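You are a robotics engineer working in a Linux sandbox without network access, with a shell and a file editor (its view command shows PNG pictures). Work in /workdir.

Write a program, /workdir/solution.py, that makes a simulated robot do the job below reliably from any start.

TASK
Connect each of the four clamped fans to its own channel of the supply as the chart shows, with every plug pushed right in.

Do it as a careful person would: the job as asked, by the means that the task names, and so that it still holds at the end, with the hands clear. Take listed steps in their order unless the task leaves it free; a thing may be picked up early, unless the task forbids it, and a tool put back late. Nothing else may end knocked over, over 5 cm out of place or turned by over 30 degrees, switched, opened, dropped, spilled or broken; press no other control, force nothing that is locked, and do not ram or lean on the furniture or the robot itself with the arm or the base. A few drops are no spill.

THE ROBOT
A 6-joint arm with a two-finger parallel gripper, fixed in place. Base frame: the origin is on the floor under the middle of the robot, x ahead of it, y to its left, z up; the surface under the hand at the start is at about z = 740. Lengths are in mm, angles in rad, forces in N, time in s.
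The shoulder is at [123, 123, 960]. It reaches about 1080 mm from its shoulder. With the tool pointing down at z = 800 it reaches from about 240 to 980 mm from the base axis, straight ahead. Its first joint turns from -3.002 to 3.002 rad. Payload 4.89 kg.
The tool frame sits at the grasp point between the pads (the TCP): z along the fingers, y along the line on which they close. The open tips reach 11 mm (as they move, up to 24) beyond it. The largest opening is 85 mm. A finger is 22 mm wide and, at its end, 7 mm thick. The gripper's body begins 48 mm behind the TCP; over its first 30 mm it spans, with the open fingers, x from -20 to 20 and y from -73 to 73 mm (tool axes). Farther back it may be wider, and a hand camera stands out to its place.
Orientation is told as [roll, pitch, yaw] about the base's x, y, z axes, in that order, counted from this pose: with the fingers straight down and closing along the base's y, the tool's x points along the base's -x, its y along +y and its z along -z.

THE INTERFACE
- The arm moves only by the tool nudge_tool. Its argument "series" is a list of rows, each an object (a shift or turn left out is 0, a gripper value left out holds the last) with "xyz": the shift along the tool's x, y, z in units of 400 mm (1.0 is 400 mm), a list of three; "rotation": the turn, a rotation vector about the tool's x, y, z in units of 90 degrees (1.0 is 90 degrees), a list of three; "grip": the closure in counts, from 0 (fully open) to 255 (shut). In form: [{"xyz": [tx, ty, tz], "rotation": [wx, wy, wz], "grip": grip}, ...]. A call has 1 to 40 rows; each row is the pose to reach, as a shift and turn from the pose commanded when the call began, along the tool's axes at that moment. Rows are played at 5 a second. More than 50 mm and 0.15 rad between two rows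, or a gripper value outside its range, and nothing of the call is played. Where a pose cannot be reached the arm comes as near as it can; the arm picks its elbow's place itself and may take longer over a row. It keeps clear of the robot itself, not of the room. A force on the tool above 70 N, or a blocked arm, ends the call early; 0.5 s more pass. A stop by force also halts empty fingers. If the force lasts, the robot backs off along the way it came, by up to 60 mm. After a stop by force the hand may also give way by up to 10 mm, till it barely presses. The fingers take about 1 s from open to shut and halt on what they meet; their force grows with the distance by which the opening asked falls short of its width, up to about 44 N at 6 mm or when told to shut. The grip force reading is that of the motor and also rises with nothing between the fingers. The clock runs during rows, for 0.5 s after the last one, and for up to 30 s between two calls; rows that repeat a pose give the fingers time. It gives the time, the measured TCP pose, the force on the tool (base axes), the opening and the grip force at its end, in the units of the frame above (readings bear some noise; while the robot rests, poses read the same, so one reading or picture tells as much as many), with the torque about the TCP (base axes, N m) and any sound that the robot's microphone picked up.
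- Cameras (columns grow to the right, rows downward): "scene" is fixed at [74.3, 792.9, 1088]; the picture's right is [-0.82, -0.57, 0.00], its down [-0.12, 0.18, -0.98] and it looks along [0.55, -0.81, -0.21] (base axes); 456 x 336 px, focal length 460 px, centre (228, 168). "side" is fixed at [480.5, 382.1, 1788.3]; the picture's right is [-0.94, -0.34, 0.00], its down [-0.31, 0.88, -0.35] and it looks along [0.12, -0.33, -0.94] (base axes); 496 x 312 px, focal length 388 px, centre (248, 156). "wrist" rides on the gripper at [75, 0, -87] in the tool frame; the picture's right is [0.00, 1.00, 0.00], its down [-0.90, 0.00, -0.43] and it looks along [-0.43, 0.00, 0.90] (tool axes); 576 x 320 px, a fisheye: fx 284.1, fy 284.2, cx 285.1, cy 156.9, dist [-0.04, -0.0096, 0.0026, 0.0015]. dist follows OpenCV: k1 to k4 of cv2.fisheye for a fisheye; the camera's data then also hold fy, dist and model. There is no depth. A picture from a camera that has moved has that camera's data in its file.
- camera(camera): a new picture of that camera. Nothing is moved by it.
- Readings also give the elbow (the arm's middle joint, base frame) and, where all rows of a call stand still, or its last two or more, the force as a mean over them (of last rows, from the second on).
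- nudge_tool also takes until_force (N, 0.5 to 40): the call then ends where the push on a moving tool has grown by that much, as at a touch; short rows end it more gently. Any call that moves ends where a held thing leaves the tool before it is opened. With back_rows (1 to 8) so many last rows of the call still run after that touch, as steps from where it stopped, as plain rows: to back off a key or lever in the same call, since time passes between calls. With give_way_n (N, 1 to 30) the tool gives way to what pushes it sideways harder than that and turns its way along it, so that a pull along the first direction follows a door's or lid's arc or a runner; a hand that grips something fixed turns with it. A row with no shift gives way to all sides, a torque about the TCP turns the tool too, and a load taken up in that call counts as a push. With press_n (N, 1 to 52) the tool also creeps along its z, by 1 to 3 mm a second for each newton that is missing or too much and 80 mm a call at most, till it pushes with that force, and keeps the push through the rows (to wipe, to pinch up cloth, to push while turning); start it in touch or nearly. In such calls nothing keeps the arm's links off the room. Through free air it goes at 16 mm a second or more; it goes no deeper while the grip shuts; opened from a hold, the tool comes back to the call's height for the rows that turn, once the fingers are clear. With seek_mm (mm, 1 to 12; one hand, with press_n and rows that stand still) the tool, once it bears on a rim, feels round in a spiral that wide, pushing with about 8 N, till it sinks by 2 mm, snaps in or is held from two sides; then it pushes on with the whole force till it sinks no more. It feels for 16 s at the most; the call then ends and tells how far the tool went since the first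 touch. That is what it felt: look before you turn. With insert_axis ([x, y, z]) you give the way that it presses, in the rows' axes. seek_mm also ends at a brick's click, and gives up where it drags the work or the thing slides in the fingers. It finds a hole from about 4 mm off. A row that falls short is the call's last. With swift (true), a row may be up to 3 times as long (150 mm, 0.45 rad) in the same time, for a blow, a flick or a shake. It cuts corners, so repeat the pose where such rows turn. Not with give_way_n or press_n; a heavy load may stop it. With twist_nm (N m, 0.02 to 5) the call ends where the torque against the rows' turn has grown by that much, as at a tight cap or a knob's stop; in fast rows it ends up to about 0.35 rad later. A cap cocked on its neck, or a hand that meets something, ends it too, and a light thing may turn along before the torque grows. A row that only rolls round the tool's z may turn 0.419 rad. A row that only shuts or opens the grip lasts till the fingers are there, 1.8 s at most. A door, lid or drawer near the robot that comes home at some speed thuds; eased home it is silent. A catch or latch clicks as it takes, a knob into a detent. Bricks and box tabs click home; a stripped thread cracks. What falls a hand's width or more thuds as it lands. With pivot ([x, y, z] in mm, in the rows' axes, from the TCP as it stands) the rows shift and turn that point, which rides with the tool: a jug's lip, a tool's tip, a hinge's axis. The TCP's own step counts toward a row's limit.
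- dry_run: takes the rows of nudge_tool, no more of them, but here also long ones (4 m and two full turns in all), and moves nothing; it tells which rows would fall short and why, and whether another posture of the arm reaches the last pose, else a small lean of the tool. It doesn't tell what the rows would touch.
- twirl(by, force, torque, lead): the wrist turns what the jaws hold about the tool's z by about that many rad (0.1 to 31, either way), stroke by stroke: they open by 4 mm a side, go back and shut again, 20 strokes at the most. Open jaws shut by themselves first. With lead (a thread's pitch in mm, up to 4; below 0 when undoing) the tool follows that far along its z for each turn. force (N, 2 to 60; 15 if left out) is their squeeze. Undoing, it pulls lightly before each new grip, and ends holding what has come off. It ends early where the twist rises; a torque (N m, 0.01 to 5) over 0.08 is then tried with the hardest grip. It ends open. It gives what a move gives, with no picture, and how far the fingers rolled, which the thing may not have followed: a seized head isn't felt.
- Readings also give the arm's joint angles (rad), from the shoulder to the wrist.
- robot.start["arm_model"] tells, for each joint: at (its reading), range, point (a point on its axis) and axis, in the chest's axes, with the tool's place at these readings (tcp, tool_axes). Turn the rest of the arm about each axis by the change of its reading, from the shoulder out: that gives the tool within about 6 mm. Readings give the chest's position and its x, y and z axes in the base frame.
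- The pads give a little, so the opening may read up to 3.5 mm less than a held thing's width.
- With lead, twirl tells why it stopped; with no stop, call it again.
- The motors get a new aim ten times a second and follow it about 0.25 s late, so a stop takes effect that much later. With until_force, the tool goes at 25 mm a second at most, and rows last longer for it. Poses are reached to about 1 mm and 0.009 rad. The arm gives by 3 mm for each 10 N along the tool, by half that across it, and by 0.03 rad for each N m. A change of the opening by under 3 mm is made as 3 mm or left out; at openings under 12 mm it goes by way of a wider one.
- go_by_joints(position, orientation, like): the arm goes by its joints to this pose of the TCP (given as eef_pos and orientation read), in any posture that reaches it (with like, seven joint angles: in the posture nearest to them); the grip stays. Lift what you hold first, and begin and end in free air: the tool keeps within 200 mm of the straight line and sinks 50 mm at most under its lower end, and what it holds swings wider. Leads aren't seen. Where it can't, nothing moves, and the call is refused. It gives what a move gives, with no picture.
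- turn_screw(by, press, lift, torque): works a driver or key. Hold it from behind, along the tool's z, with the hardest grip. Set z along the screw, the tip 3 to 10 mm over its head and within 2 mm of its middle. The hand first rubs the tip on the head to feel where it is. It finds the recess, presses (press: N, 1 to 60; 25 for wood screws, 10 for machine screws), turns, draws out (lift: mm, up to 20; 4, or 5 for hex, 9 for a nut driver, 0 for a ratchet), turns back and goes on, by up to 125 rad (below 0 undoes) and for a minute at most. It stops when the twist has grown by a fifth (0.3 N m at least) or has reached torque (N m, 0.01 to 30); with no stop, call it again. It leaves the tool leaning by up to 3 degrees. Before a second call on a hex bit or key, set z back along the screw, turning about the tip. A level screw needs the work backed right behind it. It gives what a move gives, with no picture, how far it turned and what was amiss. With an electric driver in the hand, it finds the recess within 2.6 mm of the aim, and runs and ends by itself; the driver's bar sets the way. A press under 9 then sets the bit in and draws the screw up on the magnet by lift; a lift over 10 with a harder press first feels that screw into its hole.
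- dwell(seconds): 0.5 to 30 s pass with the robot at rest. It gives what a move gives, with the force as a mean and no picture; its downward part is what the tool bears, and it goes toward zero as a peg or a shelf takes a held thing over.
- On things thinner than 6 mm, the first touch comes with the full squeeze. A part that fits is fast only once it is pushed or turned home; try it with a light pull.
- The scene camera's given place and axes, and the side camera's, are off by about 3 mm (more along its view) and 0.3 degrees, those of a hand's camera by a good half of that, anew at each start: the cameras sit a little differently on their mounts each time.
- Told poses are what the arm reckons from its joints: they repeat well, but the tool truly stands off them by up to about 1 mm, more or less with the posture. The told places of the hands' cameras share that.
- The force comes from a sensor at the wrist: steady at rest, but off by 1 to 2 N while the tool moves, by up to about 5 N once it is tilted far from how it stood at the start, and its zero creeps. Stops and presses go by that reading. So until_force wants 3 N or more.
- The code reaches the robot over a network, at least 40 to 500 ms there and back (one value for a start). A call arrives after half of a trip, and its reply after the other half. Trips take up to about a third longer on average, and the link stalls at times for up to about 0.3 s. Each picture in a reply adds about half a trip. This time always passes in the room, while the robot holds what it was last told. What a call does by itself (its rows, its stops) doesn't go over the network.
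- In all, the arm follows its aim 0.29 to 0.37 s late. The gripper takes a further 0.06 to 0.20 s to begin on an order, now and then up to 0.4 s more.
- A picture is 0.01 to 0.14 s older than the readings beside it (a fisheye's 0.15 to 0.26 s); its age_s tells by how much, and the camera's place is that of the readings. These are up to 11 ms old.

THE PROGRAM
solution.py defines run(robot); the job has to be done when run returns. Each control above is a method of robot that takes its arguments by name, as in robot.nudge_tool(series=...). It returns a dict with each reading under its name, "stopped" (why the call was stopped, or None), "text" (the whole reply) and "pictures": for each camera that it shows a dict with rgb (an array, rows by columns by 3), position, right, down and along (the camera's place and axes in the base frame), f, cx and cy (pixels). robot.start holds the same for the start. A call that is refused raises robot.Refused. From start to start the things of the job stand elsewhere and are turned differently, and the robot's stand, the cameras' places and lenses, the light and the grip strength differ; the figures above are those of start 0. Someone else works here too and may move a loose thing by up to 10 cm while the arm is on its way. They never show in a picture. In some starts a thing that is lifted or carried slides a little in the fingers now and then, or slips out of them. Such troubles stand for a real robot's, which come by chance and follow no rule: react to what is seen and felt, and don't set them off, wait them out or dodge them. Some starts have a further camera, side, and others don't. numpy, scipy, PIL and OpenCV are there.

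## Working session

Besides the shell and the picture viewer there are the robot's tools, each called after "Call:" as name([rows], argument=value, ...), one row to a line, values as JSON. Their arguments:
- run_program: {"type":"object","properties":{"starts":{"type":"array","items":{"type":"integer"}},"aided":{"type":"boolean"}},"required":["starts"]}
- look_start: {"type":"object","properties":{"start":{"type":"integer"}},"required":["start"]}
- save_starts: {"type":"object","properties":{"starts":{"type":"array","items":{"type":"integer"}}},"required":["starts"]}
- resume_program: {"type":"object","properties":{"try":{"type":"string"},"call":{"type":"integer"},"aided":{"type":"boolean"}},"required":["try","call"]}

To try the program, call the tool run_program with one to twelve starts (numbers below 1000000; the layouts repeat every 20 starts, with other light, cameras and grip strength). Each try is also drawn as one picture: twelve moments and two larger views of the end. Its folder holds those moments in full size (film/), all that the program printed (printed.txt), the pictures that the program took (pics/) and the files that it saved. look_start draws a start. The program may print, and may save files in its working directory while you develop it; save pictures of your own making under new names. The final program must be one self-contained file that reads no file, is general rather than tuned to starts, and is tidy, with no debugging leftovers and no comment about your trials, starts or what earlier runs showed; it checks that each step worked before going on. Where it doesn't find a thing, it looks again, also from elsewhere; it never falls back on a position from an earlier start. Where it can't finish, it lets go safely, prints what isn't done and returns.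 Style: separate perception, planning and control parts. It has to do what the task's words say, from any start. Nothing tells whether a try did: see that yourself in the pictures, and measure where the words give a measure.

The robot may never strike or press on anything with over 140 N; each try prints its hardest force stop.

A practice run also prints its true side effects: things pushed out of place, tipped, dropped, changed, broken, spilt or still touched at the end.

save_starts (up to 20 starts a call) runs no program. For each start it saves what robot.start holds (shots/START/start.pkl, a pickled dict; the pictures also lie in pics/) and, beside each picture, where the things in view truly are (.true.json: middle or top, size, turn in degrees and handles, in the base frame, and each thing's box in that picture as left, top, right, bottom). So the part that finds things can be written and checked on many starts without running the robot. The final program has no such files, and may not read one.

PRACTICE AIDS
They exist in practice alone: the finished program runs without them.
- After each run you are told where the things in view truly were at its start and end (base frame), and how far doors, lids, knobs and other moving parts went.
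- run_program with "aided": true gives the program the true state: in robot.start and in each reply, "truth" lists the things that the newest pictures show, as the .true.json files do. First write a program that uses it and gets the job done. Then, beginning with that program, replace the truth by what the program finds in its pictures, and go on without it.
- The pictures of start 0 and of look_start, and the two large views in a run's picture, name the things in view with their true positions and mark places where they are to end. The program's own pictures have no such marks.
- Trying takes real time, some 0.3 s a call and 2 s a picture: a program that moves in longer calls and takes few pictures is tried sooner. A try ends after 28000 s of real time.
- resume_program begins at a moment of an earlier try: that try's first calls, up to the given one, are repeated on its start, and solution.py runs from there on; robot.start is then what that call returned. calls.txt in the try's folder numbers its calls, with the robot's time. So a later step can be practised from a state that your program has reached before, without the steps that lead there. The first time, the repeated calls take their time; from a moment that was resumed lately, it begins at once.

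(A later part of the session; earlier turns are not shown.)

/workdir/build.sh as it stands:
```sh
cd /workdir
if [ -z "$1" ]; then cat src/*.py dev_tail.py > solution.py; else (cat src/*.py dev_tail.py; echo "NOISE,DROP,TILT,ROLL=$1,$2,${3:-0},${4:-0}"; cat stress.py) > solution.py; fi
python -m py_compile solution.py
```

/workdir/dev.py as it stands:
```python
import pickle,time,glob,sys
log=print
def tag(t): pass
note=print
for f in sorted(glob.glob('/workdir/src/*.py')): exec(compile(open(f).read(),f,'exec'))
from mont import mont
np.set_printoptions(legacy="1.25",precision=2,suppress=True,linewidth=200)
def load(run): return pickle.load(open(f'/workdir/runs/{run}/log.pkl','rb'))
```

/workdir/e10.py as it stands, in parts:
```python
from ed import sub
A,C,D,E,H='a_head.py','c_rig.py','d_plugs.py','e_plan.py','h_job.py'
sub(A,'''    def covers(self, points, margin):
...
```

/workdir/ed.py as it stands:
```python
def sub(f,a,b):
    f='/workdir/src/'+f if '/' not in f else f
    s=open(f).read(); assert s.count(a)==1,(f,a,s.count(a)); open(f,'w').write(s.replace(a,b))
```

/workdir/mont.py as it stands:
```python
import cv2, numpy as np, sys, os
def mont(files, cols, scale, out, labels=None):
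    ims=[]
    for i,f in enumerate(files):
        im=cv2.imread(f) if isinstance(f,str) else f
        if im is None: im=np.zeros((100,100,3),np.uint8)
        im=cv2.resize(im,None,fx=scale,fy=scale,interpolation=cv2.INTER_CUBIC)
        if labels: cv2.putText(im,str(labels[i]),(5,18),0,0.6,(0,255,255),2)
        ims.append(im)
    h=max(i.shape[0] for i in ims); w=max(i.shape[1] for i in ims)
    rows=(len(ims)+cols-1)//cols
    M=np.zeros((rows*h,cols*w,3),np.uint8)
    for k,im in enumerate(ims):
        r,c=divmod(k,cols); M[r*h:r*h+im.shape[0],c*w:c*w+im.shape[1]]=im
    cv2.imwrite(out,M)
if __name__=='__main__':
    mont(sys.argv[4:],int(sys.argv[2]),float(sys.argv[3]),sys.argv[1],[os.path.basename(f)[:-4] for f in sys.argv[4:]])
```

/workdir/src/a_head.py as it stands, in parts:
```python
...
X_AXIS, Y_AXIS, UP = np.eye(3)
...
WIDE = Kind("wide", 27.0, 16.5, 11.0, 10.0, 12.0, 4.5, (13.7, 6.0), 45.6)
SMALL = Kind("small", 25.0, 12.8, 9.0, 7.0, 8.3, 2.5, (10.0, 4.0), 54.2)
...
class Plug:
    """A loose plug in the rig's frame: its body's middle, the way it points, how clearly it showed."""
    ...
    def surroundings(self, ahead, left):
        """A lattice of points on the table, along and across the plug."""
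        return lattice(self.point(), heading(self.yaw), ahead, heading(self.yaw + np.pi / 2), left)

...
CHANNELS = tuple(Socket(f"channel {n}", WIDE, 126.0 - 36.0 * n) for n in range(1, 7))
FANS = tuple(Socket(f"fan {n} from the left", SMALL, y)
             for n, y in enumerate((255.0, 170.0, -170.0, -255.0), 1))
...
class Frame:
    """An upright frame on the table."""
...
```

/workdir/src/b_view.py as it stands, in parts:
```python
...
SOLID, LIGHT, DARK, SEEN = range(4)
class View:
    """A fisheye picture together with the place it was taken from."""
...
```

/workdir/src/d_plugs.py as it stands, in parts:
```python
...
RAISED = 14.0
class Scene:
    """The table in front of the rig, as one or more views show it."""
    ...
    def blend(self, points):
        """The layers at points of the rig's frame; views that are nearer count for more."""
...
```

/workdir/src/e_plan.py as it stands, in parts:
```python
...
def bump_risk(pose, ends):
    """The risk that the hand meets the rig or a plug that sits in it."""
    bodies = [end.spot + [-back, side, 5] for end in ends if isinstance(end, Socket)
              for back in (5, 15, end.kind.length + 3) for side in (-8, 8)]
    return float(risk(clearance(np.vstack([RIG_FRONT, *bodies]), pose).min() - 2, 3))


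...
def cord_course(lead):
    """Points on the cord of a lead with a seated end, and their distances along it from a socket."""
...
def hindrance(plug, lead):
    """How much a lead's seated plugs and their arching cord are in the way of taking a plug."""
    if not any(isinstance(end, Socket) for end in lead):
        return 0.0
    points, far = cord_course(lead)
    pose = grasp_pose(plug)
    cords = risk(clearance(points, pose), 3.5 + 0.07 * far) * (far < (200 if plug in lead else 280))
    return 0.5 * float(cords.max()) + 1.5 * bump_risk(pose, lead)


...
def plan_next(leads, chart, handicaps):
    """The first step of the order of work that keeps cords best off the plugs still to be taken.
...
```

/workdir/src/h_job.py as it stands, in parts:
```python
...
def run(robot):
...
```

```bash
cd /workdir && cat > t19.py <<'E'
from dev import *
import re,os
out=[]
for f in sorted(glob.glob('runs/0[1-4]*/trace.txt')):
    T=open(f).read(); run=f.split('/')[1]
    T0=T
    if 'supply Frame' not in T:
        c=sorted(g for g in glob.glob('runs/*_'+run.split('_')[1]+'/trace.txt') if 'supply Frame' in open(g).read())
        if not c: continue
        T0=open(c[-1]).read()
    try:
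        sx,sy,syaw=map(float,re.findall(r'supply Frame\(x=(.*?), y=(.*?), yaw=(.*?)\)',T0)[-1])
        v=[float(x) for x in re.findall(r'rig \d+ \[(.*?)\]',T0)[-1].split()]
    except Exception as e: continue
    rig=Frame(sx+v[0],sy+v[1],syaw+v[2]/1000); mount=np.array(v[3:])*[1,1,1,.001,.001,.001]
    L=load(run)
    for m in re.finditer(r'pic (\d+) hover\n\s+take Plug\(kind=(\w+), x=(.*?), y=(.*?), yaw=(.*?),.*\n((?:(?!.*survey).*\n)*)',T):
        i=int(m.group(1)); kind=WIDE if m.group(2)=='wide' else SMALL
        plug=Plug(kind,*map(float,m.group(3,4,5)))
        notes=' '.join(re.findall(r'NOTE (.*)',m.group(6)))
        out.append((run,i,plug,rig,mount,notes,L[i]['pic']))
pickle.dump([(r,i,(p.kind.name,p.x,p.y,p.yaw),(g.x,g.y,g.yaw),m,n,pic) for r,i,p,g,m,n,pic in out],open('hovers.pkl','wb'))
print(len(out))
E
python t19.py; cat > t20.py <<'E'
from dev import *
H=pickle.load(open('hovers.pkl','rb'))
rows=[]
for r,i,p,g,m,n,pic in H:
    plug=Plug(WIDE if p[0]=='wide' else SMALL,*p[1:]); sc=Scene([View(pic,m)],Frame(*g)); k=plug.kind
    sh=[]
    for s in (-1,1):
        pts=plug.surroundings(np.arange(-13.,9,1.5),s*(k.width/2+np.arange(2.0,5.6,0.5)))+k.height/2*UP
        sh.append((sc.blend(pts)[...,LIGHT]>0.5).any(axis=1).mean())
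    rows.append((max(sh),r,i,n,pic))
rows.sort(key=lambda r:-r[0])
for r in rows[:30]: print(round(r[0],2),*r[1:4])
print(sum(r[0]>0.1 for r in rows),len(rows))
mont([r[4]['rgb'][30:170,215:355,::-1].copy() for r in rows[:30]],6,1.8,'v/a.png',[f'{r[0]:.2f} {r[1][4:]} {r[2]}' for r in rows[:30]])
E
python t20.py
```

```text
527
1.0 011_start17 68 w-54 land-0,24:0.12 ok8.3
1.0 019_start107 52 w18 land-0,-16R0:0.08 ok9.0
1.0 020_start135 67 w90 land0,-32R36:0.36 ok9.2
1.0 021_start126 60 w90 land-36,32R51:0.44 ok10.1
1.0 023_start136 60 w18 land0,8R0:0.04 ok7.9
1.0 030_start163 70 w-54 land-0,-8R0:0.04 DROP0.2 LOST
1.0 040_start217 68 w-54 land-0,24R0:0.52 ok9.2
1.0 045_start212 12 s170 LOST
0.93 014_start112 68 s170 land36,8F:0.22 ok7.2
0.87 043_start212 23 s170 HAUL SLACK4.2
0.87 047_start212 28 s170 HAUL
0.8 013_start110 68 w-54 land-0,24:0.24 ok8.5
0.73 027_start152 65 s170 land-0,16R0:0.16 TILT5,-2.0 ok5.3
0.73 030_start163 103 w18 land-0,16R24:0.28 BLOCKED
0.67 022_start137 44 w-54 land-0,16R0:0.08 ok8.5
0.67 046_start212 9 s170 HAUL
0.6 019_start124 62 s255 land36,-0FR0:0.15 ok6.6
0.6 038_start212 150 w18 land-0,-8R30:0.48 ok10.3
0.6 043_start212 9 s170 land0,32R36:0.68 GAP2.9
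0.53 030_start163 108 w18 land-12,16R32:0.30 GAP20.0
0.47 019_start107 36 s170 land0,-24R0:0.12 ok7.5
0.47 019_start124 28 w90 land-48,48R56:0.54 ok10.2
0.47 038_start212 81 s170 land0,32R36:0.62 LOST
0.4 020_start132 147 w18 land40,0FR0:0.15 MISS3.4 MISS3.3 MISS3.3 MISS-1.7 MISS5.0 MISS0.0
0.4 020_start132 165 w18 HAUL
0.4 020_start132 179 w18 land-0,8R10:0.24 ONTOP
0.4 020_start132 184 w18 land0,8R13:0.24 ONTOP
0.4 030_start163 113 w18 land-12,16R34:0.30 BLOCKED
0.4 038_start212 68 s170 land36,-16FR0:0.24 ONTOP
0.4 043_start212 4 s170 land36,-16FR0:0.23 ONTOP SLACK3.0
53 527
```

View /workdir/v/a.png

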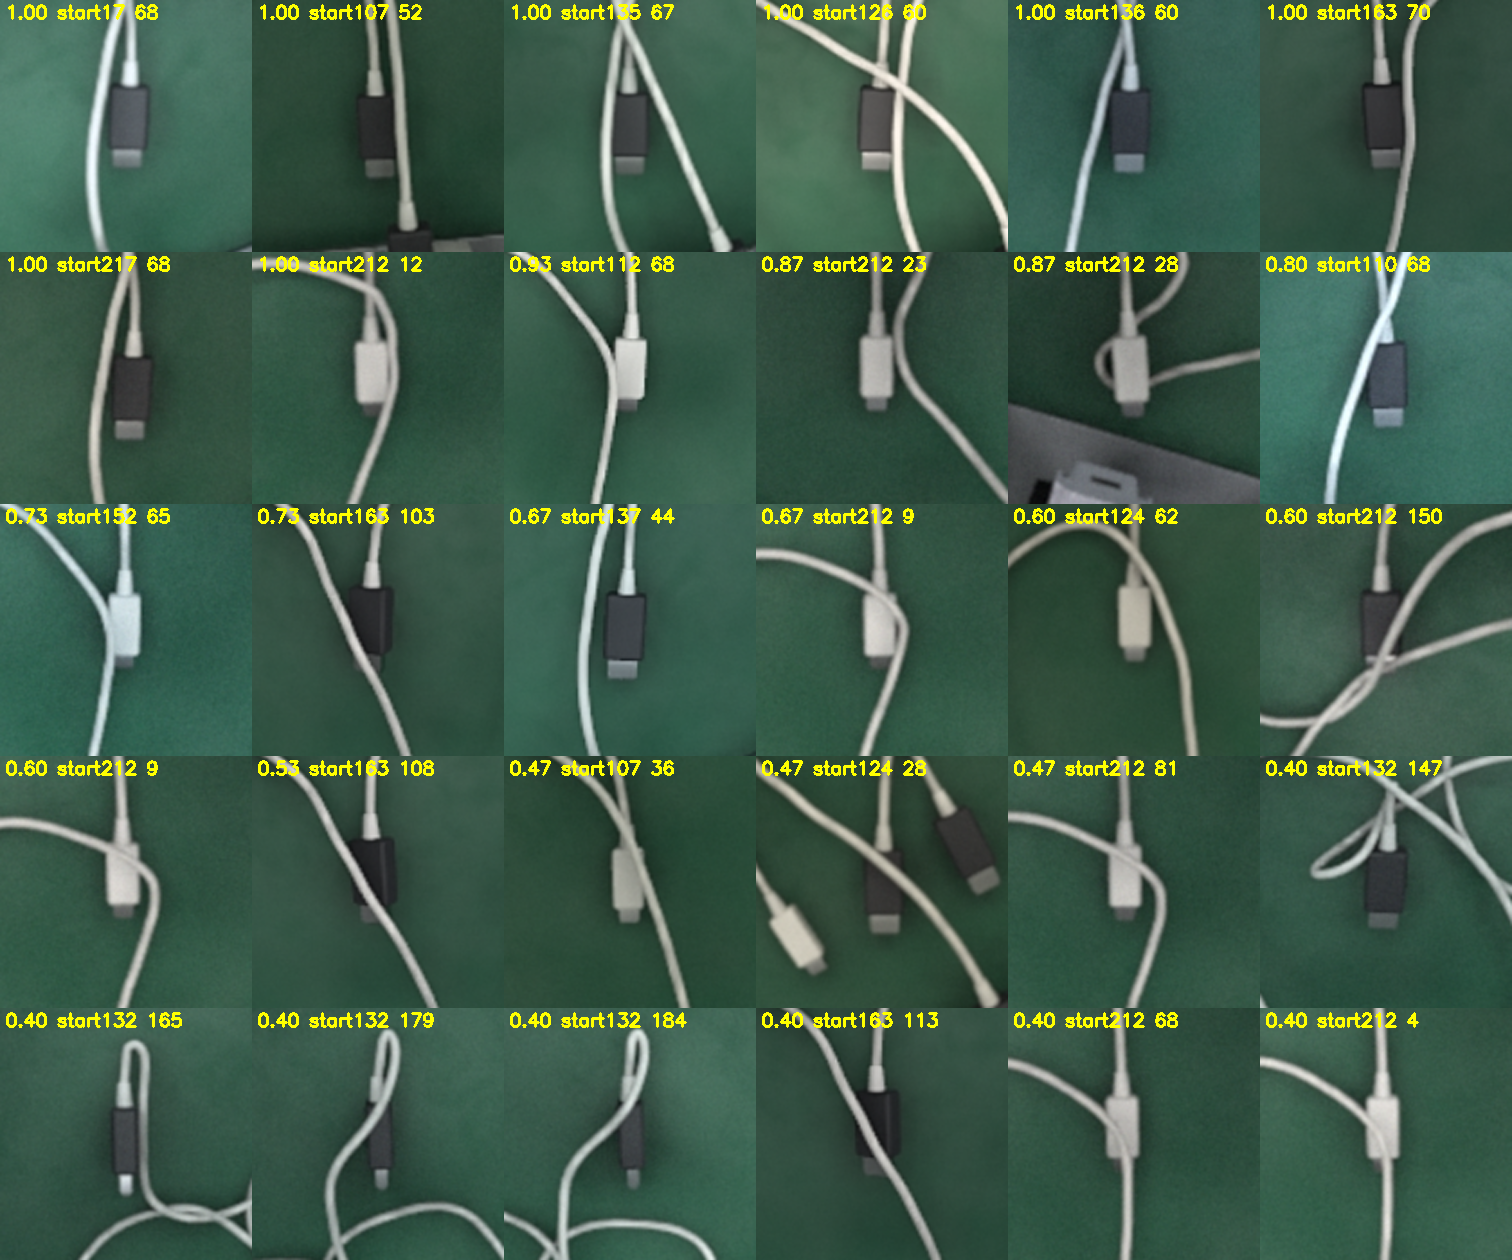

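```bash
cd /workdir && cat t12.py; grep -h "leads\|plan\|NOTE [ws]" runs/038_start212/trace.txt | head -24 | cut -c1-230; grep -h "leads\|plan\|NOTE [ws]" runs/027_start152/trace.txt | head -24 | cut -c1-230
```

```text
exec(open('t7.py').read().split("if __name__")[0])
chart=dict(zip(FANS,[CHANNELS[i] for i in (2,0,1,4)]))
_l=[]
log=lambda *a: _l.append(a)
for s in range(20):
    run,idx=(f'008_start{s}',[7,8,9,10]) if s>=10 else (f'006_start{s}',[5,6])
    L=load(run); rig=Frame(*rigs[s][:3])
    T=true_plugs(max((L[i]['truth'] for i in idx),key=len),rig,s)
    leads=[[w,m] for w,m in zip(T[0::2],T[1::2])]; out=[]
    while any(isinstance(e,Plug) for l in leads for e in l):
        H={e:0 for l in leads for e in l if isinstance(e,Plug)}
        i,side,sock=plan_next(leads,chart,H); p=leads[i][side]
        h=sum(hindrance(p,tuple(l)) for l in leads); b=bump_risk(grasp_pose(p),[e for l in leads for e in l])
        out.append(f"{i}{'ws'[side]}({p.x:.0f},{p.y:.0f})>{sock.y:.0f}"+(f" !{h:.1f}/{b:.1f}" if h>0.15 else ""))
        leads[i][side]=sock
        if isinstance(leads[i][1-side],Plug): leads[i][1-side]=swung(leads[i][1-side],sock)
    print(s,' '.join(out))
    plan [(0.77, 0, 0, 18.0), (0.77, 3, 1, -255.0), (0.78, 1, 1, -170.0), (0.96, 2, 1, 255.0)]
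    NOTE w18
    leads [18] (-74,144,18;1.12) | (-58,-38,-30;1.11) (-103,-108,-30;1.10) | (-142,80,36;1.05) (-176,160,30;1.09) | (-198,-92,24;1.02) (-158,-166,24;1.08) set()
    plan [(0.79, 3, 1, -255.0), (0.8, 1, 1, -170.0), (0.8, 2, 0, 90.0), (1.02, 1, 0, 54.0)]
    NOTE s-255
    leads [18] (-74,144,18;1.12) | (-60,-38,-30;1.15) (-103,-108,-30;1.11) | (-142,80,36;1.04) (-176,160,30;1.08) | (-196,-90,42;0.99) [-255] set()
    plan [(0.68, 1, 1, -170.0), (0.71, 2, 0, 90.0), (0.84, 1, 0, 54.0), (0.99, 2, 1, 170.0)]
    NOTE s-170
    leads [18] (-74,142,30;1.12) | (-56,-38,-36;1.12) [-170] | (-144,62,66;1.00) (-175,160,36;1.10) | (-196,-90,42;0.90) [-255] set()
    plan [(1.16, 1, 0, 54.0), (1.22, 2, 0, 90.0), (1.38, 2, 1, 170.0), (1.41, 0, 1, 255.0)]
    NOTE w54
    leads [18] (-74,142,36;1.12) | [54] [-170] | (-133,67,84;0.86) (-175,160,42;1.09) | (-198,-90,48;0.89) [-255] set()
    plan [(0.68, 3, 0, -54.0), (0.76, 2, 0, 90.0), (0.8, 2, 1, 170.0), (0.87, 0, 1, 255.0)]
    NOTE w-54
    leads [18] (-74,142,36;1.11) | [54] [-170] | (-133,67,84;0.86) (-175,160,42;1.08) | [-54] [-255] set()
    plan [(0.69, 2, 0, 90.0), (0.74, 2, 1, 170.0), (0.81, 0, 1, 255.0)]
    NOTE w90
    leads [18] (-74,142,42;1.11) | [54] [-170] | [90] (-175,158,48;1.11) | [-54] [-255] set()
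    plan [(0.51, 0, 1, 255.0), (0.62, 2, 1, 170.0)]
    NOTE s255
    leads [18] [255] | [54] [-170] | [90] (-175,158,48;0.90) | [-54] [-255] set()
    plan [(0.41, 2, 1, 170.0)]
    NOTE s170
    leads [18] (-76,217,36;1.14) | [54] [-170] | [90] (-175,158,48;0.97) | [-54] [-255] set()
    plan [(0.79, 1, 0, 18.0), (0.79, 2, 1, -255.0), (0.8, 0, 1, -170.0), (0.96, 3, 1, 255.0)]
    NOTE w18
    leads (-58,-40,-30;1.18) (-103,-110,-36;1.18) | [18] (-74,144,18;1.18) | (-198,-92,24;1.13) (-158,-167,24;1.14) | (-142,80,36;1.15) (-176,158,24;1.16) set()
    plan [(0.79, 3, 0, 90.0), (0.79, 2, 1, -255.0), (0.8, 0, 1, -170.0), (0.91, 0, 0, 54.0)]
    NOTE w90
    leads (-58,-40,-30;1.19) (-103,-110,-36;1.17) | [18] (-74,144,18;1.19) | (-198,-92,24;1.14) (-158,-167,24;1.14) | [90] (-176,160,24;1.20) set()
    plan [(0.81, 2, 1, -255.0), (0.81, 1, 1, 255.0), (0.82, 0, 1, -170.0), (0.93, 0, 0, 54.0)]
    NOTE s-255
    leads (-58,-40,-30;1.19) (-103,-110,-36;1.18) | [18] (-74,144,18;1.17) | (-196,-92,48;1.11) [-255] | [90] (-176,160,24;1.19) set()
    plan [(0.72, 0, 1, -170.0), (0.72, 1, 1, 255.0), (0.84, 0, 0, 54.0), (0.96, 3, 1, 170.0)]
    NOTE s-170
    leads (-58,-38,-36;1.18) [-170] | [18] (-74,142,30;1.18) | (-196,-90,48;1.09) [-255] | [90] (-174,158,60;1.19) set()
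    plan [(1.1, 1, 1, 255.0), (1.12, 0, 0, 54.0), (1.15, 3, 1, 170.0), (1.92, 2, 0, -54.0)]
    NOTE s255
    leads (-56,-38,-30;1.21) [-170] | [18] [255] | (-196,-90,48;1.01) [-255] | [90] (-174,158,60;1.04) set()
    plan [(0.88, 0, 0, 54.0), (0.92, 3, 1, 170.0), (1.83, 2, 0, -54.0)]
    NOTE w54
    leads [54] [-170] | [18] [255] | (-196,-92,48;0.98) [-255] | [90] (-174,158,60;1.06) set()
    plan [(0.48, 3, 1, 170.0), (0.5, 2, 0, -54.0)]
    NOTE s170
    leads [54] [-170] | [18] [255] | (-196,-92,48;1.14) [-255] | [90] [170] set()
    plan [(0.17, 2, 0, -54.0)]
    NOTE w-54
    leads [54] [-170] | [18] [255] | [-54] [-255] | [90] [170] set()
```

```bash
cd /workdir && python t12.py > /tmp/p0.txt; python - <<'E'
from ed import sub
sub('e_plan.py','''    """How much a lead's seated plugs and their arching cord are in the way of taking a plug."""
''','''    """How much a lead's seated plugs and their arching cord are in the way of taking a plug.

    The low middle of a finished lead is the worst: it has no slack and can't be pushed aside.
    """
''')
sub('e_plan.py','''    return 0.5 * float(cords.max()) + 1.5 * bump_risk(pose, lead)''','''    fixed = all(isinstance(end, Socket) for end in lead) & (points[:, 2] < RAISED)
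    return float(np.max(cords * np.where(fixed, 1.2, 0.5))) + 1.5 * bump_risk(pose, lead)''')
E
python t12.py > /tmp/p1.txt; diff /tmp/p0.txt /tmp/p1.txt
```

```text
1c1
< 0 1s(-47,116)>170 1w(-57,32)>90 2w(-90,-14)>54 2s(-63,-94)>-170 0w(-54,245)>18 0s(-70,327)>255 3w(-156,-147)>-54 3s(-147,-230)>-255
---
> 0 1s(-47,116)>170 1w(-57,32)>90 2w(-90,-14)>54 2s(-63,-94)>-170 0w(-54,245)>18 0s(-70,327)>255 3w(-156,-147)>-54 !0.3/0.0 3s(-147,-230)>-255
9,10c9,10
< 8 1w(-85,52)>90 2s(-152,-92)>-170 2w(-120,-15)>54 3w(-85,-229)>-54 3s(-117,-307)>-255 0w(-171,185)>18 1s(-111,132)>170 0s(-131,259)>255
< 9 1s(-66,136)>170 1w(-107,63)>90 0w(-66,232)>18 0s(-70,316)>255 2w(-135,-62)>54 3w(-53,-206)>-54 3s(-61,-289)>-255 2s(-108,-140)>-170
---
> 8 1w(-85,52)>90 2s(-152,-92)>-170 2w(-120,-15)>54 0w(-171,185)>18 1s(-111,132)>170 0s(-131,259)>255 3w(-85,-229)>-54 3s(-117,-307)>-255
> 9 1s(-66,136)>170 1w(-107,63)>90 0w(-66,232)>18 0s(-70,316)>255 2w(-135,-62)>54 3w(-53,-206)>-54 2s(-108,-140)>-170 3s(-61,-289)>-255
13,14c13,14
< 12 1w(-48,63)>18 0w(-142,82)>90 1s(-75,142)>255 0s(-177,160)>170 3s(-159,-165)>-255 2s(-103,-109)>-170 2w(-59,-38)>54 3w(-198,-91)>-54
< 13 1s(-59,107)>170 1w(-51,23)>90 3s(-192,-224)>-255 2w(-73,-23)>54 2s(-49,-104)>-170 3w(-146,-152)>-54 !0.3/0.0 0w(-164,179)>18 !0.2/0.0 0s(-114,247)>255
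---
> 12 1w(-48,63)>18 0w(-142,82)>90 1s(-75,142)>255 0s(-177,160)>170 !0.3/0.0 3s(-159,-165)>-255 2s(-103,-109)>-170 2w(-59,-38)>54 3w(-198,-91)>-54
> 13 1s(-59,107)>170 1w(-51,23)>90 3s(-192,-224)>-255 2w(-73,-23)>54 2s(-49,-104)>-170 3w(-146,-152)>-54 !0.3/0.0 0w(-164,179)>18 !0.6/0.0 0s(-114,247)>255
```

```bash
cd /workdir && cat > t21.py <<'E'
from dev import *
log=print
P=lambda k,x,y,a:Plug(k,x,y,np.radians(a))
chart=dict(zip(FANS,[CHANNELS[i] for i in (2,0,1,4)]))
a,b=P(SMALL,-74,142,42),P(SMALL,-175,158,48)
for lead in ((CHANNELS[2],FANS[0]),(CHANNELS[0],FANS[1])):
    pts,far=cord_course(lead); print(pts[::4].round().T, far[::4].round())
print(hindrance(b,(CHANNELS[2],FANS[0])),hindrance(a,(CHANNELS[0],FANS[1])))
print(plan_next([[CHANNELS[2],a],[CHANNELS[1],FANS[2]],[CHANNELS[0],b],[CHANNELS[4],FANS[3]]],chart,{a:0,b:0}))
E
python t21.py
```

```text
[[ -37.  -68.  -95. -117. -134. -147. -155. -159. -158. -153. -143. -129. -110.  -87.  -59.]
 [  18.   21.   30.   43.   61.   81.  104.  127.  152.  175.  197.  217.  233.  246.  253.]
 [  46.   43.   37.   29.   19.    8.    0.    0.    0.    0.   12.   25.   37.   46.   53.]] [  0.  31.  59.  85. 110. 134. 158. 182. 177. 153. 129. 104.  79.  53.  24.]
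[[ -37.  -83. -123. -155. -181. -200. -213. -219. -218. -210. -195. -174. -146. -112.  -70.]
 [  90.   91.   94.   99.  104.  111.  119.  127.  135.  143.  150.  157.  163.  167.  169.]
 [  46.   40.   28.   15.    2.    0.    0.    0.    0.    0.    0.    6.   21.   38.   51.]] [  0.  46.  86. 119. 145. 166. 180. 190. 190. 179. 162. 140. 112.  77.  35.]
0.6724606129055526 0.4199635883492271
plan [(0.63, 2, 1, 170.0), (0.9, 0, 1, 255.0)]
(2, 1, Socket(name='fan 2 from the left', kind=small, y=170.0))
```

```bash
cd /workdir && sed -n 103,182p runs/037_start209/trace.txt | cut -c1-150; python - <<'E'
import pickle,cv2,numpy as np,glob
from mont import *
L=pickle.load(open('runs/037_start209/log.pkl','rb'))
idx=list(range(28,36))
mont([np.clip(255*(L[i]['pic']['rgb'][90:320,185:385,::-1]/255.)**0.6,0,255).astype(np.uint8) for i in idx],4,1.9,'v/a.png',[f"{i} {L[i]['name']}" for i in idx])
E
```

```text
    plan [(1.62, 0, 0, 18.0), (1.62, 2, 0, 54.0), (1.9, 1, 1, -255.0), (1.91, 0, 1, 255.0)]
[82] t=167.3 [848.2, 136.6, 868.4] [0.0, 0.009, 0.106] F[0.3, -0.2, 0.3] gap 0.0  
[83] pic 28 hover
    take Plug(kind=wide, x=-65.0, y=232.5, yaw=0.06981317007977328, score=1.3731740713119507) to channel 3 turn -0.0 bump 0.0
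    NOTE w18
[84] t=169.7 [822.6, 133.5, 858.0] [0.001, 0.005, 0.07] F[0.5, 0.6, -0.1] gap 0.0  
[85] t=173.9 [822.1, 133.2, 785.2] [0.001, 0.005, 0.07] F[0.5, 0.0, 0.9] gap 0.0  
[86] t=176.1 [822.0, 134.4, 776.3] [0.001, 0.005, 0.07] F[0.3, 0.1, 0.7] gap 0.0  
[87] t=178.2 [822.4, 133.3, 776.3] [0.001, 0.005, 0.07] F[0.4, 0.2, 0.6] gap 28.7  
[88] t=180.6 [822.9, 133.8, 764.9] [0.001, 0.005, 0.07] F[0.1, 0.2, 0.5] gap 28.7  
[89] t=182.6 [822.9, 133.7, 765.2] [0.001, 0.005, 0.07] F[0.5, 0.2, 1.3] gap 16.8  
[90] pic 29 held
    tip [-24.25   1.3   19.7 ] height 1.400000000000091
[91] t=186.8 [822.9, 133.8, 831.4] [0.001, 0.005, 0.07] F[-0.5, 0.2, -0.6] gap 16.8  
[92] t=196.8 [782.9, -81.0, 831.5] [0.005, 0.001, 0.007] F[-0.2, 0.4, -0.5] gap 16.8  
[93] pic 30 stage
    tip [-24.25   1.3   18.36]
[94] t=199.6 [850.3, -81.9, 803.9] [0.005, 0.001, 0.007] F[-0.3, 0.5, 0.2] gap 16.8  
[95] pic 31 pre
[96] t=201.8 [860.7, -82.4, 804.4] [0.005, 0.003, 0.007] F[-0.6, 0.4, 0.1] gap 16.8  
    aim [0.   0.01 0.27] err [-5.   -0.1   0.07]
[97] t=206.2 [869.8, -82.1, 803.8] [0.003, 0.012, 0.007] F[3.1, 1.2, -1.1] gap 16.8  stopped in row 18: the force on the tool changed by as much as wa
    NOTE MISS3.9
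[98] t=208.2 [850.9, -82.9, 804.8] [0.005, 0.003, 0.007] F[0.6, 0.3, -0.3] gap 16.8  
[99] t=212.3 [781.1, -80.8, 831.6] [0.005, 0.003, 0.007] F[0.4, 0.6, 0.2] gap 16.8  
[100] pic 32 stage
    tip [-24.25   1.3   17.56]
[101] t=215.3 [853.5, -77.7, 803.4] [0.007, 0.004, 0.005] F[-0.9, 0.3, 0.6] gap 16.8  
[102] t=219.2 [865.6, -78.7, 802.7] [0.007, 0.004, 0.005] F[-1.0, 0.9, 0.8] gap 16.8  stopped in row 16: the force on the tool changed by as much as w
    NOTE f-0.1
[103] t=221.2 [851.3, -78.5, 803.2] [0.005, 0.004, 0.007] F[0.7, 0.5, 0.1] gap 16.8  
[104] pic 33 felt
    tip [-24.37   1.3   17.68] pitch 6.173227200973341
    NOTE p6
[105] t=223.0 [850.5, -78.8, 802.9] [0.002, 0.091, 0.005] F[0.1, 0.6, 0.1] gap 16.8  
[106] t=224.6 [852.1, -82.2, 805.6] [0.002, 0.091, 0.005] F[0.1, 0.6, 0.2] gap 16.8  
[107] pic 34 pre
[108] t=226.8 [861.8, -82.6, 805.4] [0.002, 0.091, 0.005] F[0.0, 0.7, 0.1] gap 16.8  
    aim [ 0.   -0.19  0.03] err [-5.43 -0.21 -0.32]
[109] t=231.7 [873.5, -82.2, 805.5] [0.002, 0.092, -0.002] F[-3.5, 1.4, 2.9] gap 16.8  stopped in row 20: the force on the tool changed by as much as 
    NOTE MISS6.3
[110] t=233.6 [856.0, -82.5, 805.5] [0.002, 0.094, 0.0] F[0.5, 0.5, -0.3] gap 16.8  
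[111] t=237.9 [781.7, -81.4, 831.8] [0.005, 0.009, 0.0] F[0.2, 0.5, 0.3] gap 16.8  
[112] pic 35 stage
    tip [-24.37   1.3   17.95]
[113] t=241.0 [853.8, -77.0, 803.2] [0.0, 0.0, 0.0] F[-0.4, 0.1, 0.3] gap 16.8  
[114] t=244.8 [865.5, -78.4, 803.8] [0.0, 0.003, 0.0] F[-0.5, 0.2, 0.9] gap 16.8  stopped in row 15: the force on the tool changed by as much as was a
    NOTE f-0.1
[115] t=246.8 [850.8, -78.8, 804.2] [0.0, 0.003, 0.0] F[-0.5, 0.1, 0.2] gap 16.8  
[116] pic 36 felt
    tip [-24.44   1.3   18.03] pitch 7.205934773233094
    NOTE p7
[117] t=248.6 [850.7, -78.2, 803.8] [0.0, 0.053, 0.0] F[-0.1, -0.1, 0.0] gap 16.8  
[118] t=250.2 [851.3, -81.5, 804.8] [0.0, 0.053, 0.0] F[-0.5, 0.8, 0.2] gap 16.8  
[119] pic 37 pre
[120] t=252.4 [861.2, -81.8, 805.2] [0.0, 0.053, 0.0] F[-0.4, 0.2, -0.5] gap 16.8  
    aim [ 0.   -0.01  0.04] err [-5.23  0.26 -0.  ]
[121] t=257.2 [873.9, -82.1, 805.3] [0.001, 0.063, -0.002] F[-3.1, 1.4, 0.8] gap 16.8  stopped in row 20: the force on the tool changed by as much as 
    NOTE MISS7.3
[122] t=259.2 [856.0, -81.9, 804.8] [0.003, 0.051, 0.005] F[-0.2, 0.2, 0.6] gap 16.8  
[123] t=263.4 [782.3, -81.5, 832.0] [0.002, 0.007, 0.005] F[0.5, -0.2, 0.1] gap 16.8  
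[124] pic 38 stage
    tip [-24.44   1.3   18.57]
[125] t=266.5 [853.4, -77.7, 803.9] [0.002, 0.007, 0.005] F[-0.2, 0.5, 0.7] gap 16.8  
[126] t=270.6 [865.9, -77.7, 803.7] [0.002, 0.007, 0.005] F[-1.1, 0.3, 0.1] gap 16.8  stopped in row 17: the force on the tool changed by as much as w
    NOTE f0.3
[127] t=272.6 [850.9, -77.9, 803.9] [0.002, 0.007, 0.005] F[0.1, 0.3, 0.0] gap 16.8  
[128] pic 39 felt
    tip [-24.13   1.3   18.23] pitch 6.297068732983661
    NOTE p6
[129] t=274.4 [850.9, -77.6, 804.1] [0.004, 0.098, 0.005] F[0.0, 0.3, 0.2] gap 16.8  
[130] t=275.9 [852.8, -82.0, 807.0] [0.004, 0.098, 0.005] F[0.1, 0.4, 0.0] gap 16.8  
[131] pic 40 pre
[132] t=278.1 [862.6, -82.0, 806.6] [0.004, 0.098, 0.005] F[-1.0, 0.4, -0.2] gap 16.8  
    aim [0.   0.02 0.59] err [-5.07  0.21  0.21]
[133] t=283.0 [873.1, -82.1, 805.6] [0.002, 0.1, -0.002] F[-7.5, -0.2, 2.1] gap 16.8  stopped in row 20: the force on the tool changed by as much as w
    NOTE MISS5.4
[134] t=285.0 [856.0, -82.0, 807.4] [0.002, 0.094, 0.005] F[0.4, 0.3, 0.3] gap 16.8  
[135] t=289.2 [799.6, -54.9, 831.8] [0.0, 0.005, 0.005] F[-0.2, 0.2, -0.1] gap 16.8  
[136] t=292.7 [800.1, -55.0, 774.2] [0.0, 0.005, 0.005] F[-0.6, 0.2, 1.1] gap 16.8  
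```

View /workdir/v/a.png

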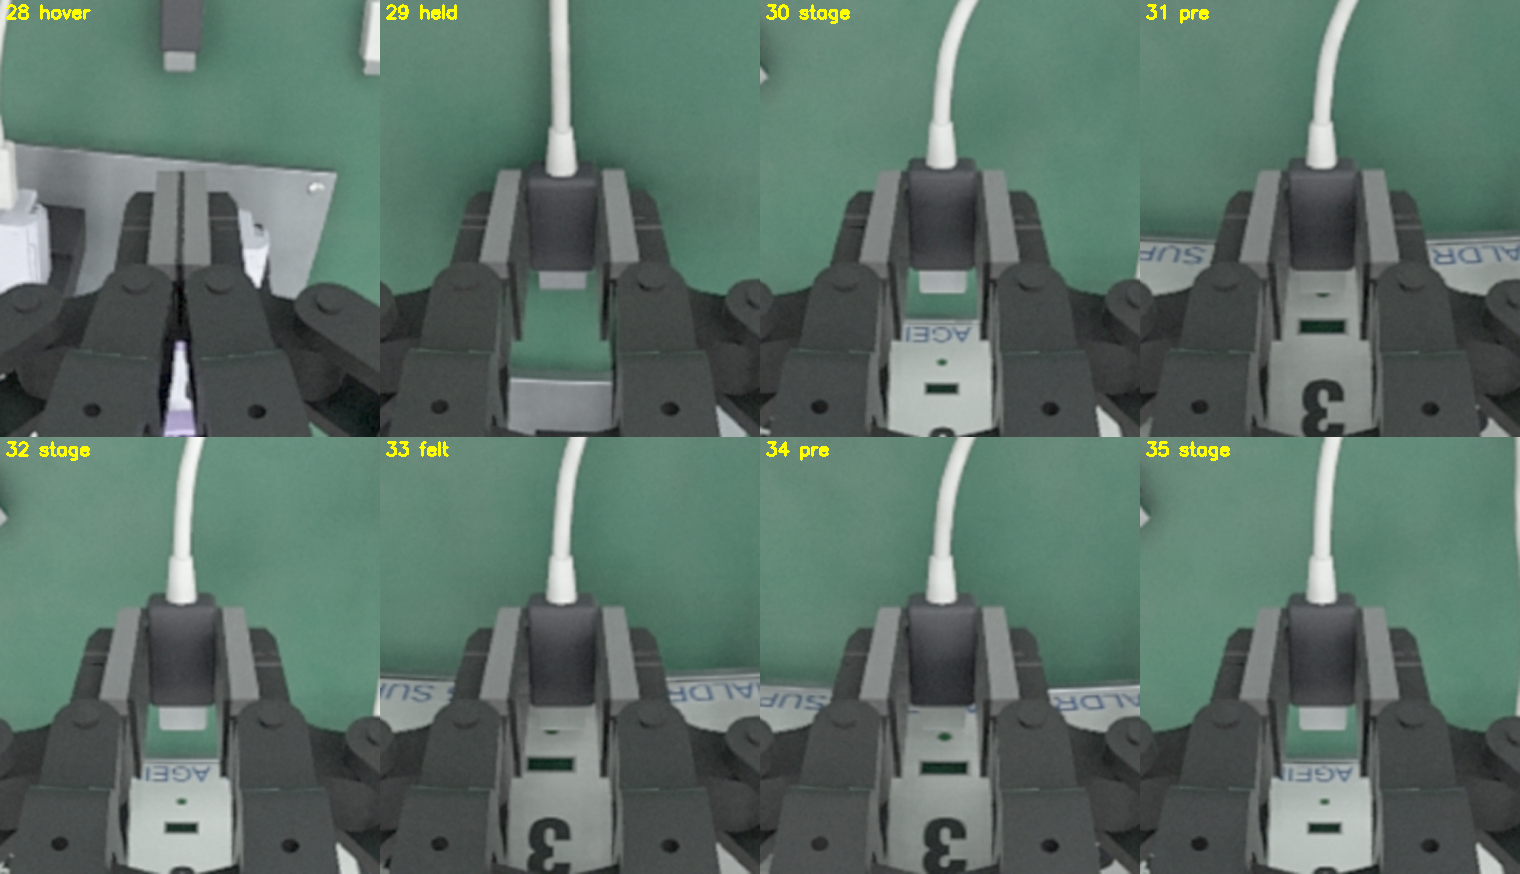

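```bash
cd /workdir && python final.py && sh build.sh
```

```text
lines 1299 long 0 
```

Call:
run_program(starts=[312,300,301])

```text
start 312: the program ran to its end; ended at 705 s after 382 calls; force stops 0; side effects: none; picture: runs/048_start312/film.png
truly, at the start (base frame, mm): charging lead middle [526.0, 17.0, 744.0]; wide plug middle [648.0, 32.0, 746.0], turned -61.0 degrees; small plug middle [612.0, 109.0, 744.0], turned -63.0 degrees; charging lead middle [617.0, 15.0, 745.0]; wide plug middle [742.0, 13.0, 745.0], turned -73.0 degrees; small plug middle [714.0, 92.0, 744.0], turned -71.0 degrees; charging lead middle [609.0, -62.0, 745.0]; wide plug middle [731.0, -88.0, 745.0], turned -120.0 degrees; small plug middle [686.0, -158.0, 744.0], turned -123.0 degrees; charging lead middle [506.0, -232.0, 742.0]; wide plug middle [592.0, -141.0, 745.0], turned -63.0 degrees; small plug middle [630.0, -216.0, 744.0], turned -63.0 degrees
truly, at the end (base frame, mm): charging lead middle [671.0, 107.0, 764.0]; wide plug middle [775.0, 40.0, 786.0], turned -90.0 degrees; small plug middle [775.0, 205.0, 794.0], turned -90.0 degrees; charging lead middle [674.0, 50.0, 770.0]; wide plug middle [775.0, -32.0, 786.0], turned -90.0 degrees; small plug middle [775.0, 120.0, 794.0], turned -90.0 degrees; charging lead middle [683.0, -79.0, 774.0]; wide plug middle [775.0, 4.0, 786.0], turned -90.0 degrees; small plug middle [775.0, -220.0, 794.0], turned -90.0 degrees; charging lead middle [669.0, -205.0, 766.0]; wide plug middle [775.0, -104.0, 786.0], turned -90.0 degrees; small plug middle [775.0, -305.0, 794.0], turned -90.0 degrees; channel chart middle [1071.0, -50.0, 873.0], turned -90.0 degrees
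All four fans are connected as the chart shows.
real 762 cpu 62
w18 ok8.4 w90 ok7.6 s170 ok6.4 s-255 ok5.9 s-170 ok8.2 w54 land-0,-8R0:0.05 ok10.5 w-54 ok8.4 s255 HAUL s255 HAUL s170 land36,-0FR0:0.15 ok6.3 s255 ok6.2

start 300: the program ran to its end; ended at 612 s after 315 calls; force stops 0; side effects: none; picture: runs/048_start300/film.png
truly, at the start (base frame, mm): charging lead middle [562.0, 312.0, 742.0]; wide plug middle [686.0, 295.0, 745.0], turned -78.0 degrees; small plug middle [669.0, 377.0, 744.0], turned -78.0 degrees; charging lead middle [571.0, 137.0, 742.0]; wide plug middle [683.0, 82.0, 745.0], turned -96.0 degrees; small plug middle [692.0, 166.0, 744.0], turned -96.0 degrees; charging lead middle [551.0, -41.0, 742.0]; wide plug middle [650.0, 36.0, 745.0], turned -72.0 degrees; small plug middle [676.0, -44.0, 744.0], turned -72.0 degrees; charging lead middle [471.0, -151.0, 742.0]; wide plug middle [584.0, -97.0, 745.0], turned -84.0 degrees; small plug middle [592.0, -180.0, 744.0], turned -84.0 degrees
truly, at the end (base frame, mm): charging lead middle [623.0, 187.0, 770.0]; wide plug middle [725.0, 68.0, 786.0], turned -90.0 degrees; small plug middle [725.0, 305.0, 794.0], turned -90.0 degrees; charging lead middle [612.0, 189.0, 764.0]; wide plug middle [725.0, 140.0, 786.0], turned -90.0 degrees; small plug middle [725.0, 220.0, 794.0], turned -90.0 degrees; charging lead middle [623.0, -8.0, 764.0]; wide plug middle [725.0, 104.0, 786.0], turned -90.0 degrees; small plug middle [725.0, -120.0, 794.0], turned -90.0 degrees; charging lead middle [619.0, -104.0, 765.0]; wide plug middle [725.0, -4.0, 786.0], turned -90.0 degrees; small plug middle [725.0, -205.0, 794.0], turned -90.0 degrees; channel chart middle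 [1021.0, 50.0, 873.0], turned -90.0 degrees
All four fans are connected as the chart shows.
real 555 cpu 50
s170 ok6.6 w90 ok8.5 w54 ok7.9 s-170 ok6.4 w-54 ok8.3 s-255 ok7.5 w18 ok9.2 s255 ok6.5

start 301: the program ran to its end; ended at 612 s after 315 calls; force stops 0; side effects: none; picture: runs/048_start301/film.png
truly, at the start (base frame, mm): charging lead middle [526.0, 260.0, 742.0]; wide plug middle [624.0, 183.0, 745.0], turned -109.0 degrees; small plug middle [650.0, 262.0, 744.0], turned -109.0 degrees; charging lead middle [474.0, 94.0, 742.0]; wide plug middle [561.0, 5.0, 745.0], turned -116.0 degrees; small plug middle [598.0, 80.0, 744.0], turned -116.0 degrees; charging lead middle [503.0, -151.0, 742.0]; wide plug middle [601.0, -73.0, 745.0], turned -71.0 degrees; small plug middle [628.0, -153.0, 744.0], turned -71.0 degrees; charging lead middle [446.0, -290.0, 742.0]; wide plug middle [551.0, -222.0, 745.0], turned -77.0 degrees; small plug middle [569.0, -304.0, 744.0], turned -77.0 degrees
truly, at the end (base frame, mm): charging lead middle [574.0, 90.0, 769.0]; wide plug middle [675.0, -32.0, 786.0], turned -90.0 degrees; small plug middle [675.0, 205.0, 794.0], turned -90.0 degrees; charging lead middle [562.0, 88.0, 764.0]; wide plug middle [675.0, 40.0, 786.0], turned -90.0 degrees; small plug middle [675.0, 120.0, 794.0], turned -90.0 degrees; charging lead middle [573.0, -108.0, 764.0]; wide plug middle [675.0, 4.0, 786.0], turned -90.0 degrees; small plug middle [675.0, -220.0, 794.0], turned -90.0 degrees; charging lead middle [569.0, -204.0, 765.0]; wide plug middle [675.0, -104.0, 786.0], turned -90.0 degrees; small plug middle [675.0, -305.0, 794.0], turned -90.0 degrees; channel chart middle [971.0, -50.0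, 873.0], turned -90.0 degrees
All four fans are connected as the chart shows.
real 550 cpu 49
s170 ok7.2 w90 ok10.2 s255 ok7.9 w54 ok9.2 s-170 ok6.7 w-54 ok8.7 s-255 ok7.9 w18 ok9.6
```

Call:
run_program(starts=[302,303,304])

```text
start 302: the program ran to its end; ended at 593 s after 315 calls; force stops 0; side effects: none; picture: runs/049_start302/film.png
truly, at the start (base frame, mm): charging lead middle [522.0, 176.0, 742.0]; wide plug middle [645.0, 178.0, 745.0], turned -73.0 degrees; small plug middle [619.0, 258.0, 744.0], turned -73.0 degrees; charging lead middle [440.0, 150.0, 743.0]; wide plug middle [565.0, 127.0, 745.0], turned -82.0 degrees; small plug middle [547.0, 209.0, 745.0], turned -81.0 degrees; charging lead middle [490.0, 6.0, 742.0]; wide plug middle [597.0, 70.0, 745.0], turned -79.0 degrees; small plug middle [613.0, -13.0, 744.0], turned -79.0 degrees; charging lead middle [507.0, -177.0, 742.0]; wide plug middle [621.0, -128.0, 745.0], turned -87.0 degrees; small plug middle [626.0, -211.0, 744.0], turned -87.0 degrees
truly, at the end (base frame, mm): charging lead middle [562.0, 237.0, 764.0]; wide plug middle [675.0, 190.0, 786.0], turned -90.0 degrees; small plug middle [675.0, 270.0, 794.0], turned -90.0 degrees; charging lead middle [573.0, 238.0, 769.0]; wide plug middle [675.0, 118.0, 786.0], turned -90.0 degrees; small plug middle [675.0, 355.0, 794.0], turned -90.0 degrees; charging lead middle [572.0, 40.0, 766.0]; wide plug middle [675.0, 154.0, 786.0], turned -90.0 degrees; small plug middle [675.0, -70.0, 794.0], turned -90.0 degrees; charging lead middle [569.0, -54.0, 765.0]; wide plug middle [675.0, 46.0, 786.0], turned -90.0 degrees; small plug middle [675.0, -155.0, 794.0], turned -90.0 degrees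; channel chart middle [971.0, 100.0, 873.0], turned -90.0 degrees
All four fans are connected as the chart shows.
real 611 cpu 44
s-170 ok6.9 s170 ok6.8 s255 ok7.2 w90 ok8.4 w18 ok9.2 w54 ok8.7 w-54 ok8.9 s-255 ok7.8

start 303: the program ran to its end; ended at 565 s after 316 calls; force stops 0; side effects: none; picture: runs/049_start303/film.png
truly, at the start (base frame, mm): charging lead middle [594.0, 244.0, 744.0]; wide plug middle [717.0, 227.0, 746.0], turned -78.0 degrees; small plug middle [701.0, 310.0, 744.0], turned -78.0 degrees; charging lead middle [611.0, 180.0, 742.0]; wide plug middle [703.0, 95.0, 745.0], turned -112.0 degrees; small plug middle [735.0, 172.0, 744.0], turned -110.0 degrees; charging lead middle [622.0, -69.0, 742.0]; wide plug middle [718.0, 11.0, 745.0], turned -70.0 degrees; small plug middle [746.0, -69.0, 744.0], turned -70.0 degrees; charging lead middle [620.0, -242.0, 742.0]; wide plug middle [701.0, -146.0, 745.0], turned -60.0 degrees; small plug middle [743.0, -219.0, 744.0], turned -60.0 degrees
truly, at the end (base frame, mm): charging lead middle [712.0, 172.0, 764.0]; wide plug middle [825.0, 140.0, 786.0], turned -90.0 degrees; small plug middle [825.0, 220.0, 794.0], turned -90.0 degrees; charging lead middle [725.0, 187.0, 765.0]; wide plug middle [825.0, 68.0, 786.0], turned -90.0 degrees; small plug middle [825.0, 305.0, 794.0], turned -90.0 degrees; charging lead middle [722.0, -9.0, 766.0]; wide plug middle [825.0, 104.0, 786.0], turned -90.0 degrees; small plug middle [825.0, -120.0, 794.0], turned -90.0 degrees; charging lead middle [719.0, -107.0, 765.0]; wide plug middle [825.0, -4.0, 786.0], turned -90.0 degrees; small plug middle [825.0, -205.0, 794.0], turned -90.0 degrees; channel chart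 middle [1123.0, 57.0, 873.0], turned -90.0 degrees
All four fans are connected as the chart shows.
real 603 cpu 45
s-170 ok7.4 s-255 ok7.4 s255 land12,-0R0:0.06 ok6.7 w90 ok8.5 w18 ok8.5 w54 ok8.3 s170 ok6.5 w-54 ok9.0

start 304: the program ran to its end; ended at 627 s after 317 calls; force stops 0; side effects: none; picture: runs/049_start304/film.png
truly, at the start (base frame, mm): charging lead middle [456.0, 167.0, 742.0]; wide plug middle [555.0, 91.0, 745.0], turned -107.0 degrees; small plug middle [580.0, 171.0, 744.0], turned -107.0 degrees; charging lead middle [564.0, 9.0, 743.0]; wide plug middle [658.0, -73.0, 745.0], turned -107.0 degrees; small plug middle [689.0, 5.0, 744.0], turned -110.0 degrees; charging lead middle [543.0, -75.0, 742.0]; wide plug middle [661.0, -33.0, 745.0], turned -90.0 degrees; small plug middle [660.0, -117.0, 744.0], turned -90.0 degrees; charging lead middle [562.0, -227.0, 742.0]; wide plug middle [687.0, -231.0, 745.0], turned -112.0 degrees; small plug middle [656.0, -309.0, 744.0], turned -112.0 degrees
truly, at the end (base frame, mm): charging lead middle [625.0, 137.0, 765.0]; wide plug middle [725.0, 18.0, 786.0], turned -90.0 degrees; small plug middle [725.0, 255.0, 794.0], turned -90.0 degrees; charging lead middle [612.0, 139.0, 765.0]; wide plug middle [725.0, 90.0, 786.0], turned -90.0 degrees; small plug middle [725.0, 170.0, 794.0], turned -90.0 degrees; charging lead middle [623.0, -56.0, 763.0]; wide plug middle [725.0, 54.0, 785.0], turned -90.0 degrees; small plug middle [725.0, -170.0, 794.0], turned -90.0 degrees; charging lead middle [619.0, -154.0, 765.0]; wide plug middle [725.0, -54.0, 786.0], turned -90.0 degrees; small plug middle [725.0, -255.0, 794.0], turned -90.0 degrees; channel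 chart middle [1021.0, 0.0, 873.0], turned -90.0 degrees
All four fans are connected as the chart shows.
real 652 cpu 43
s255 ok6.4 s170 ok6.4 w54 land-0,16R0:0.08 ok8.0 w18 ok8.6 w90 ok8.7 w-54 ok8.6 s-170 ok6.5 s-255 ok7.2
```

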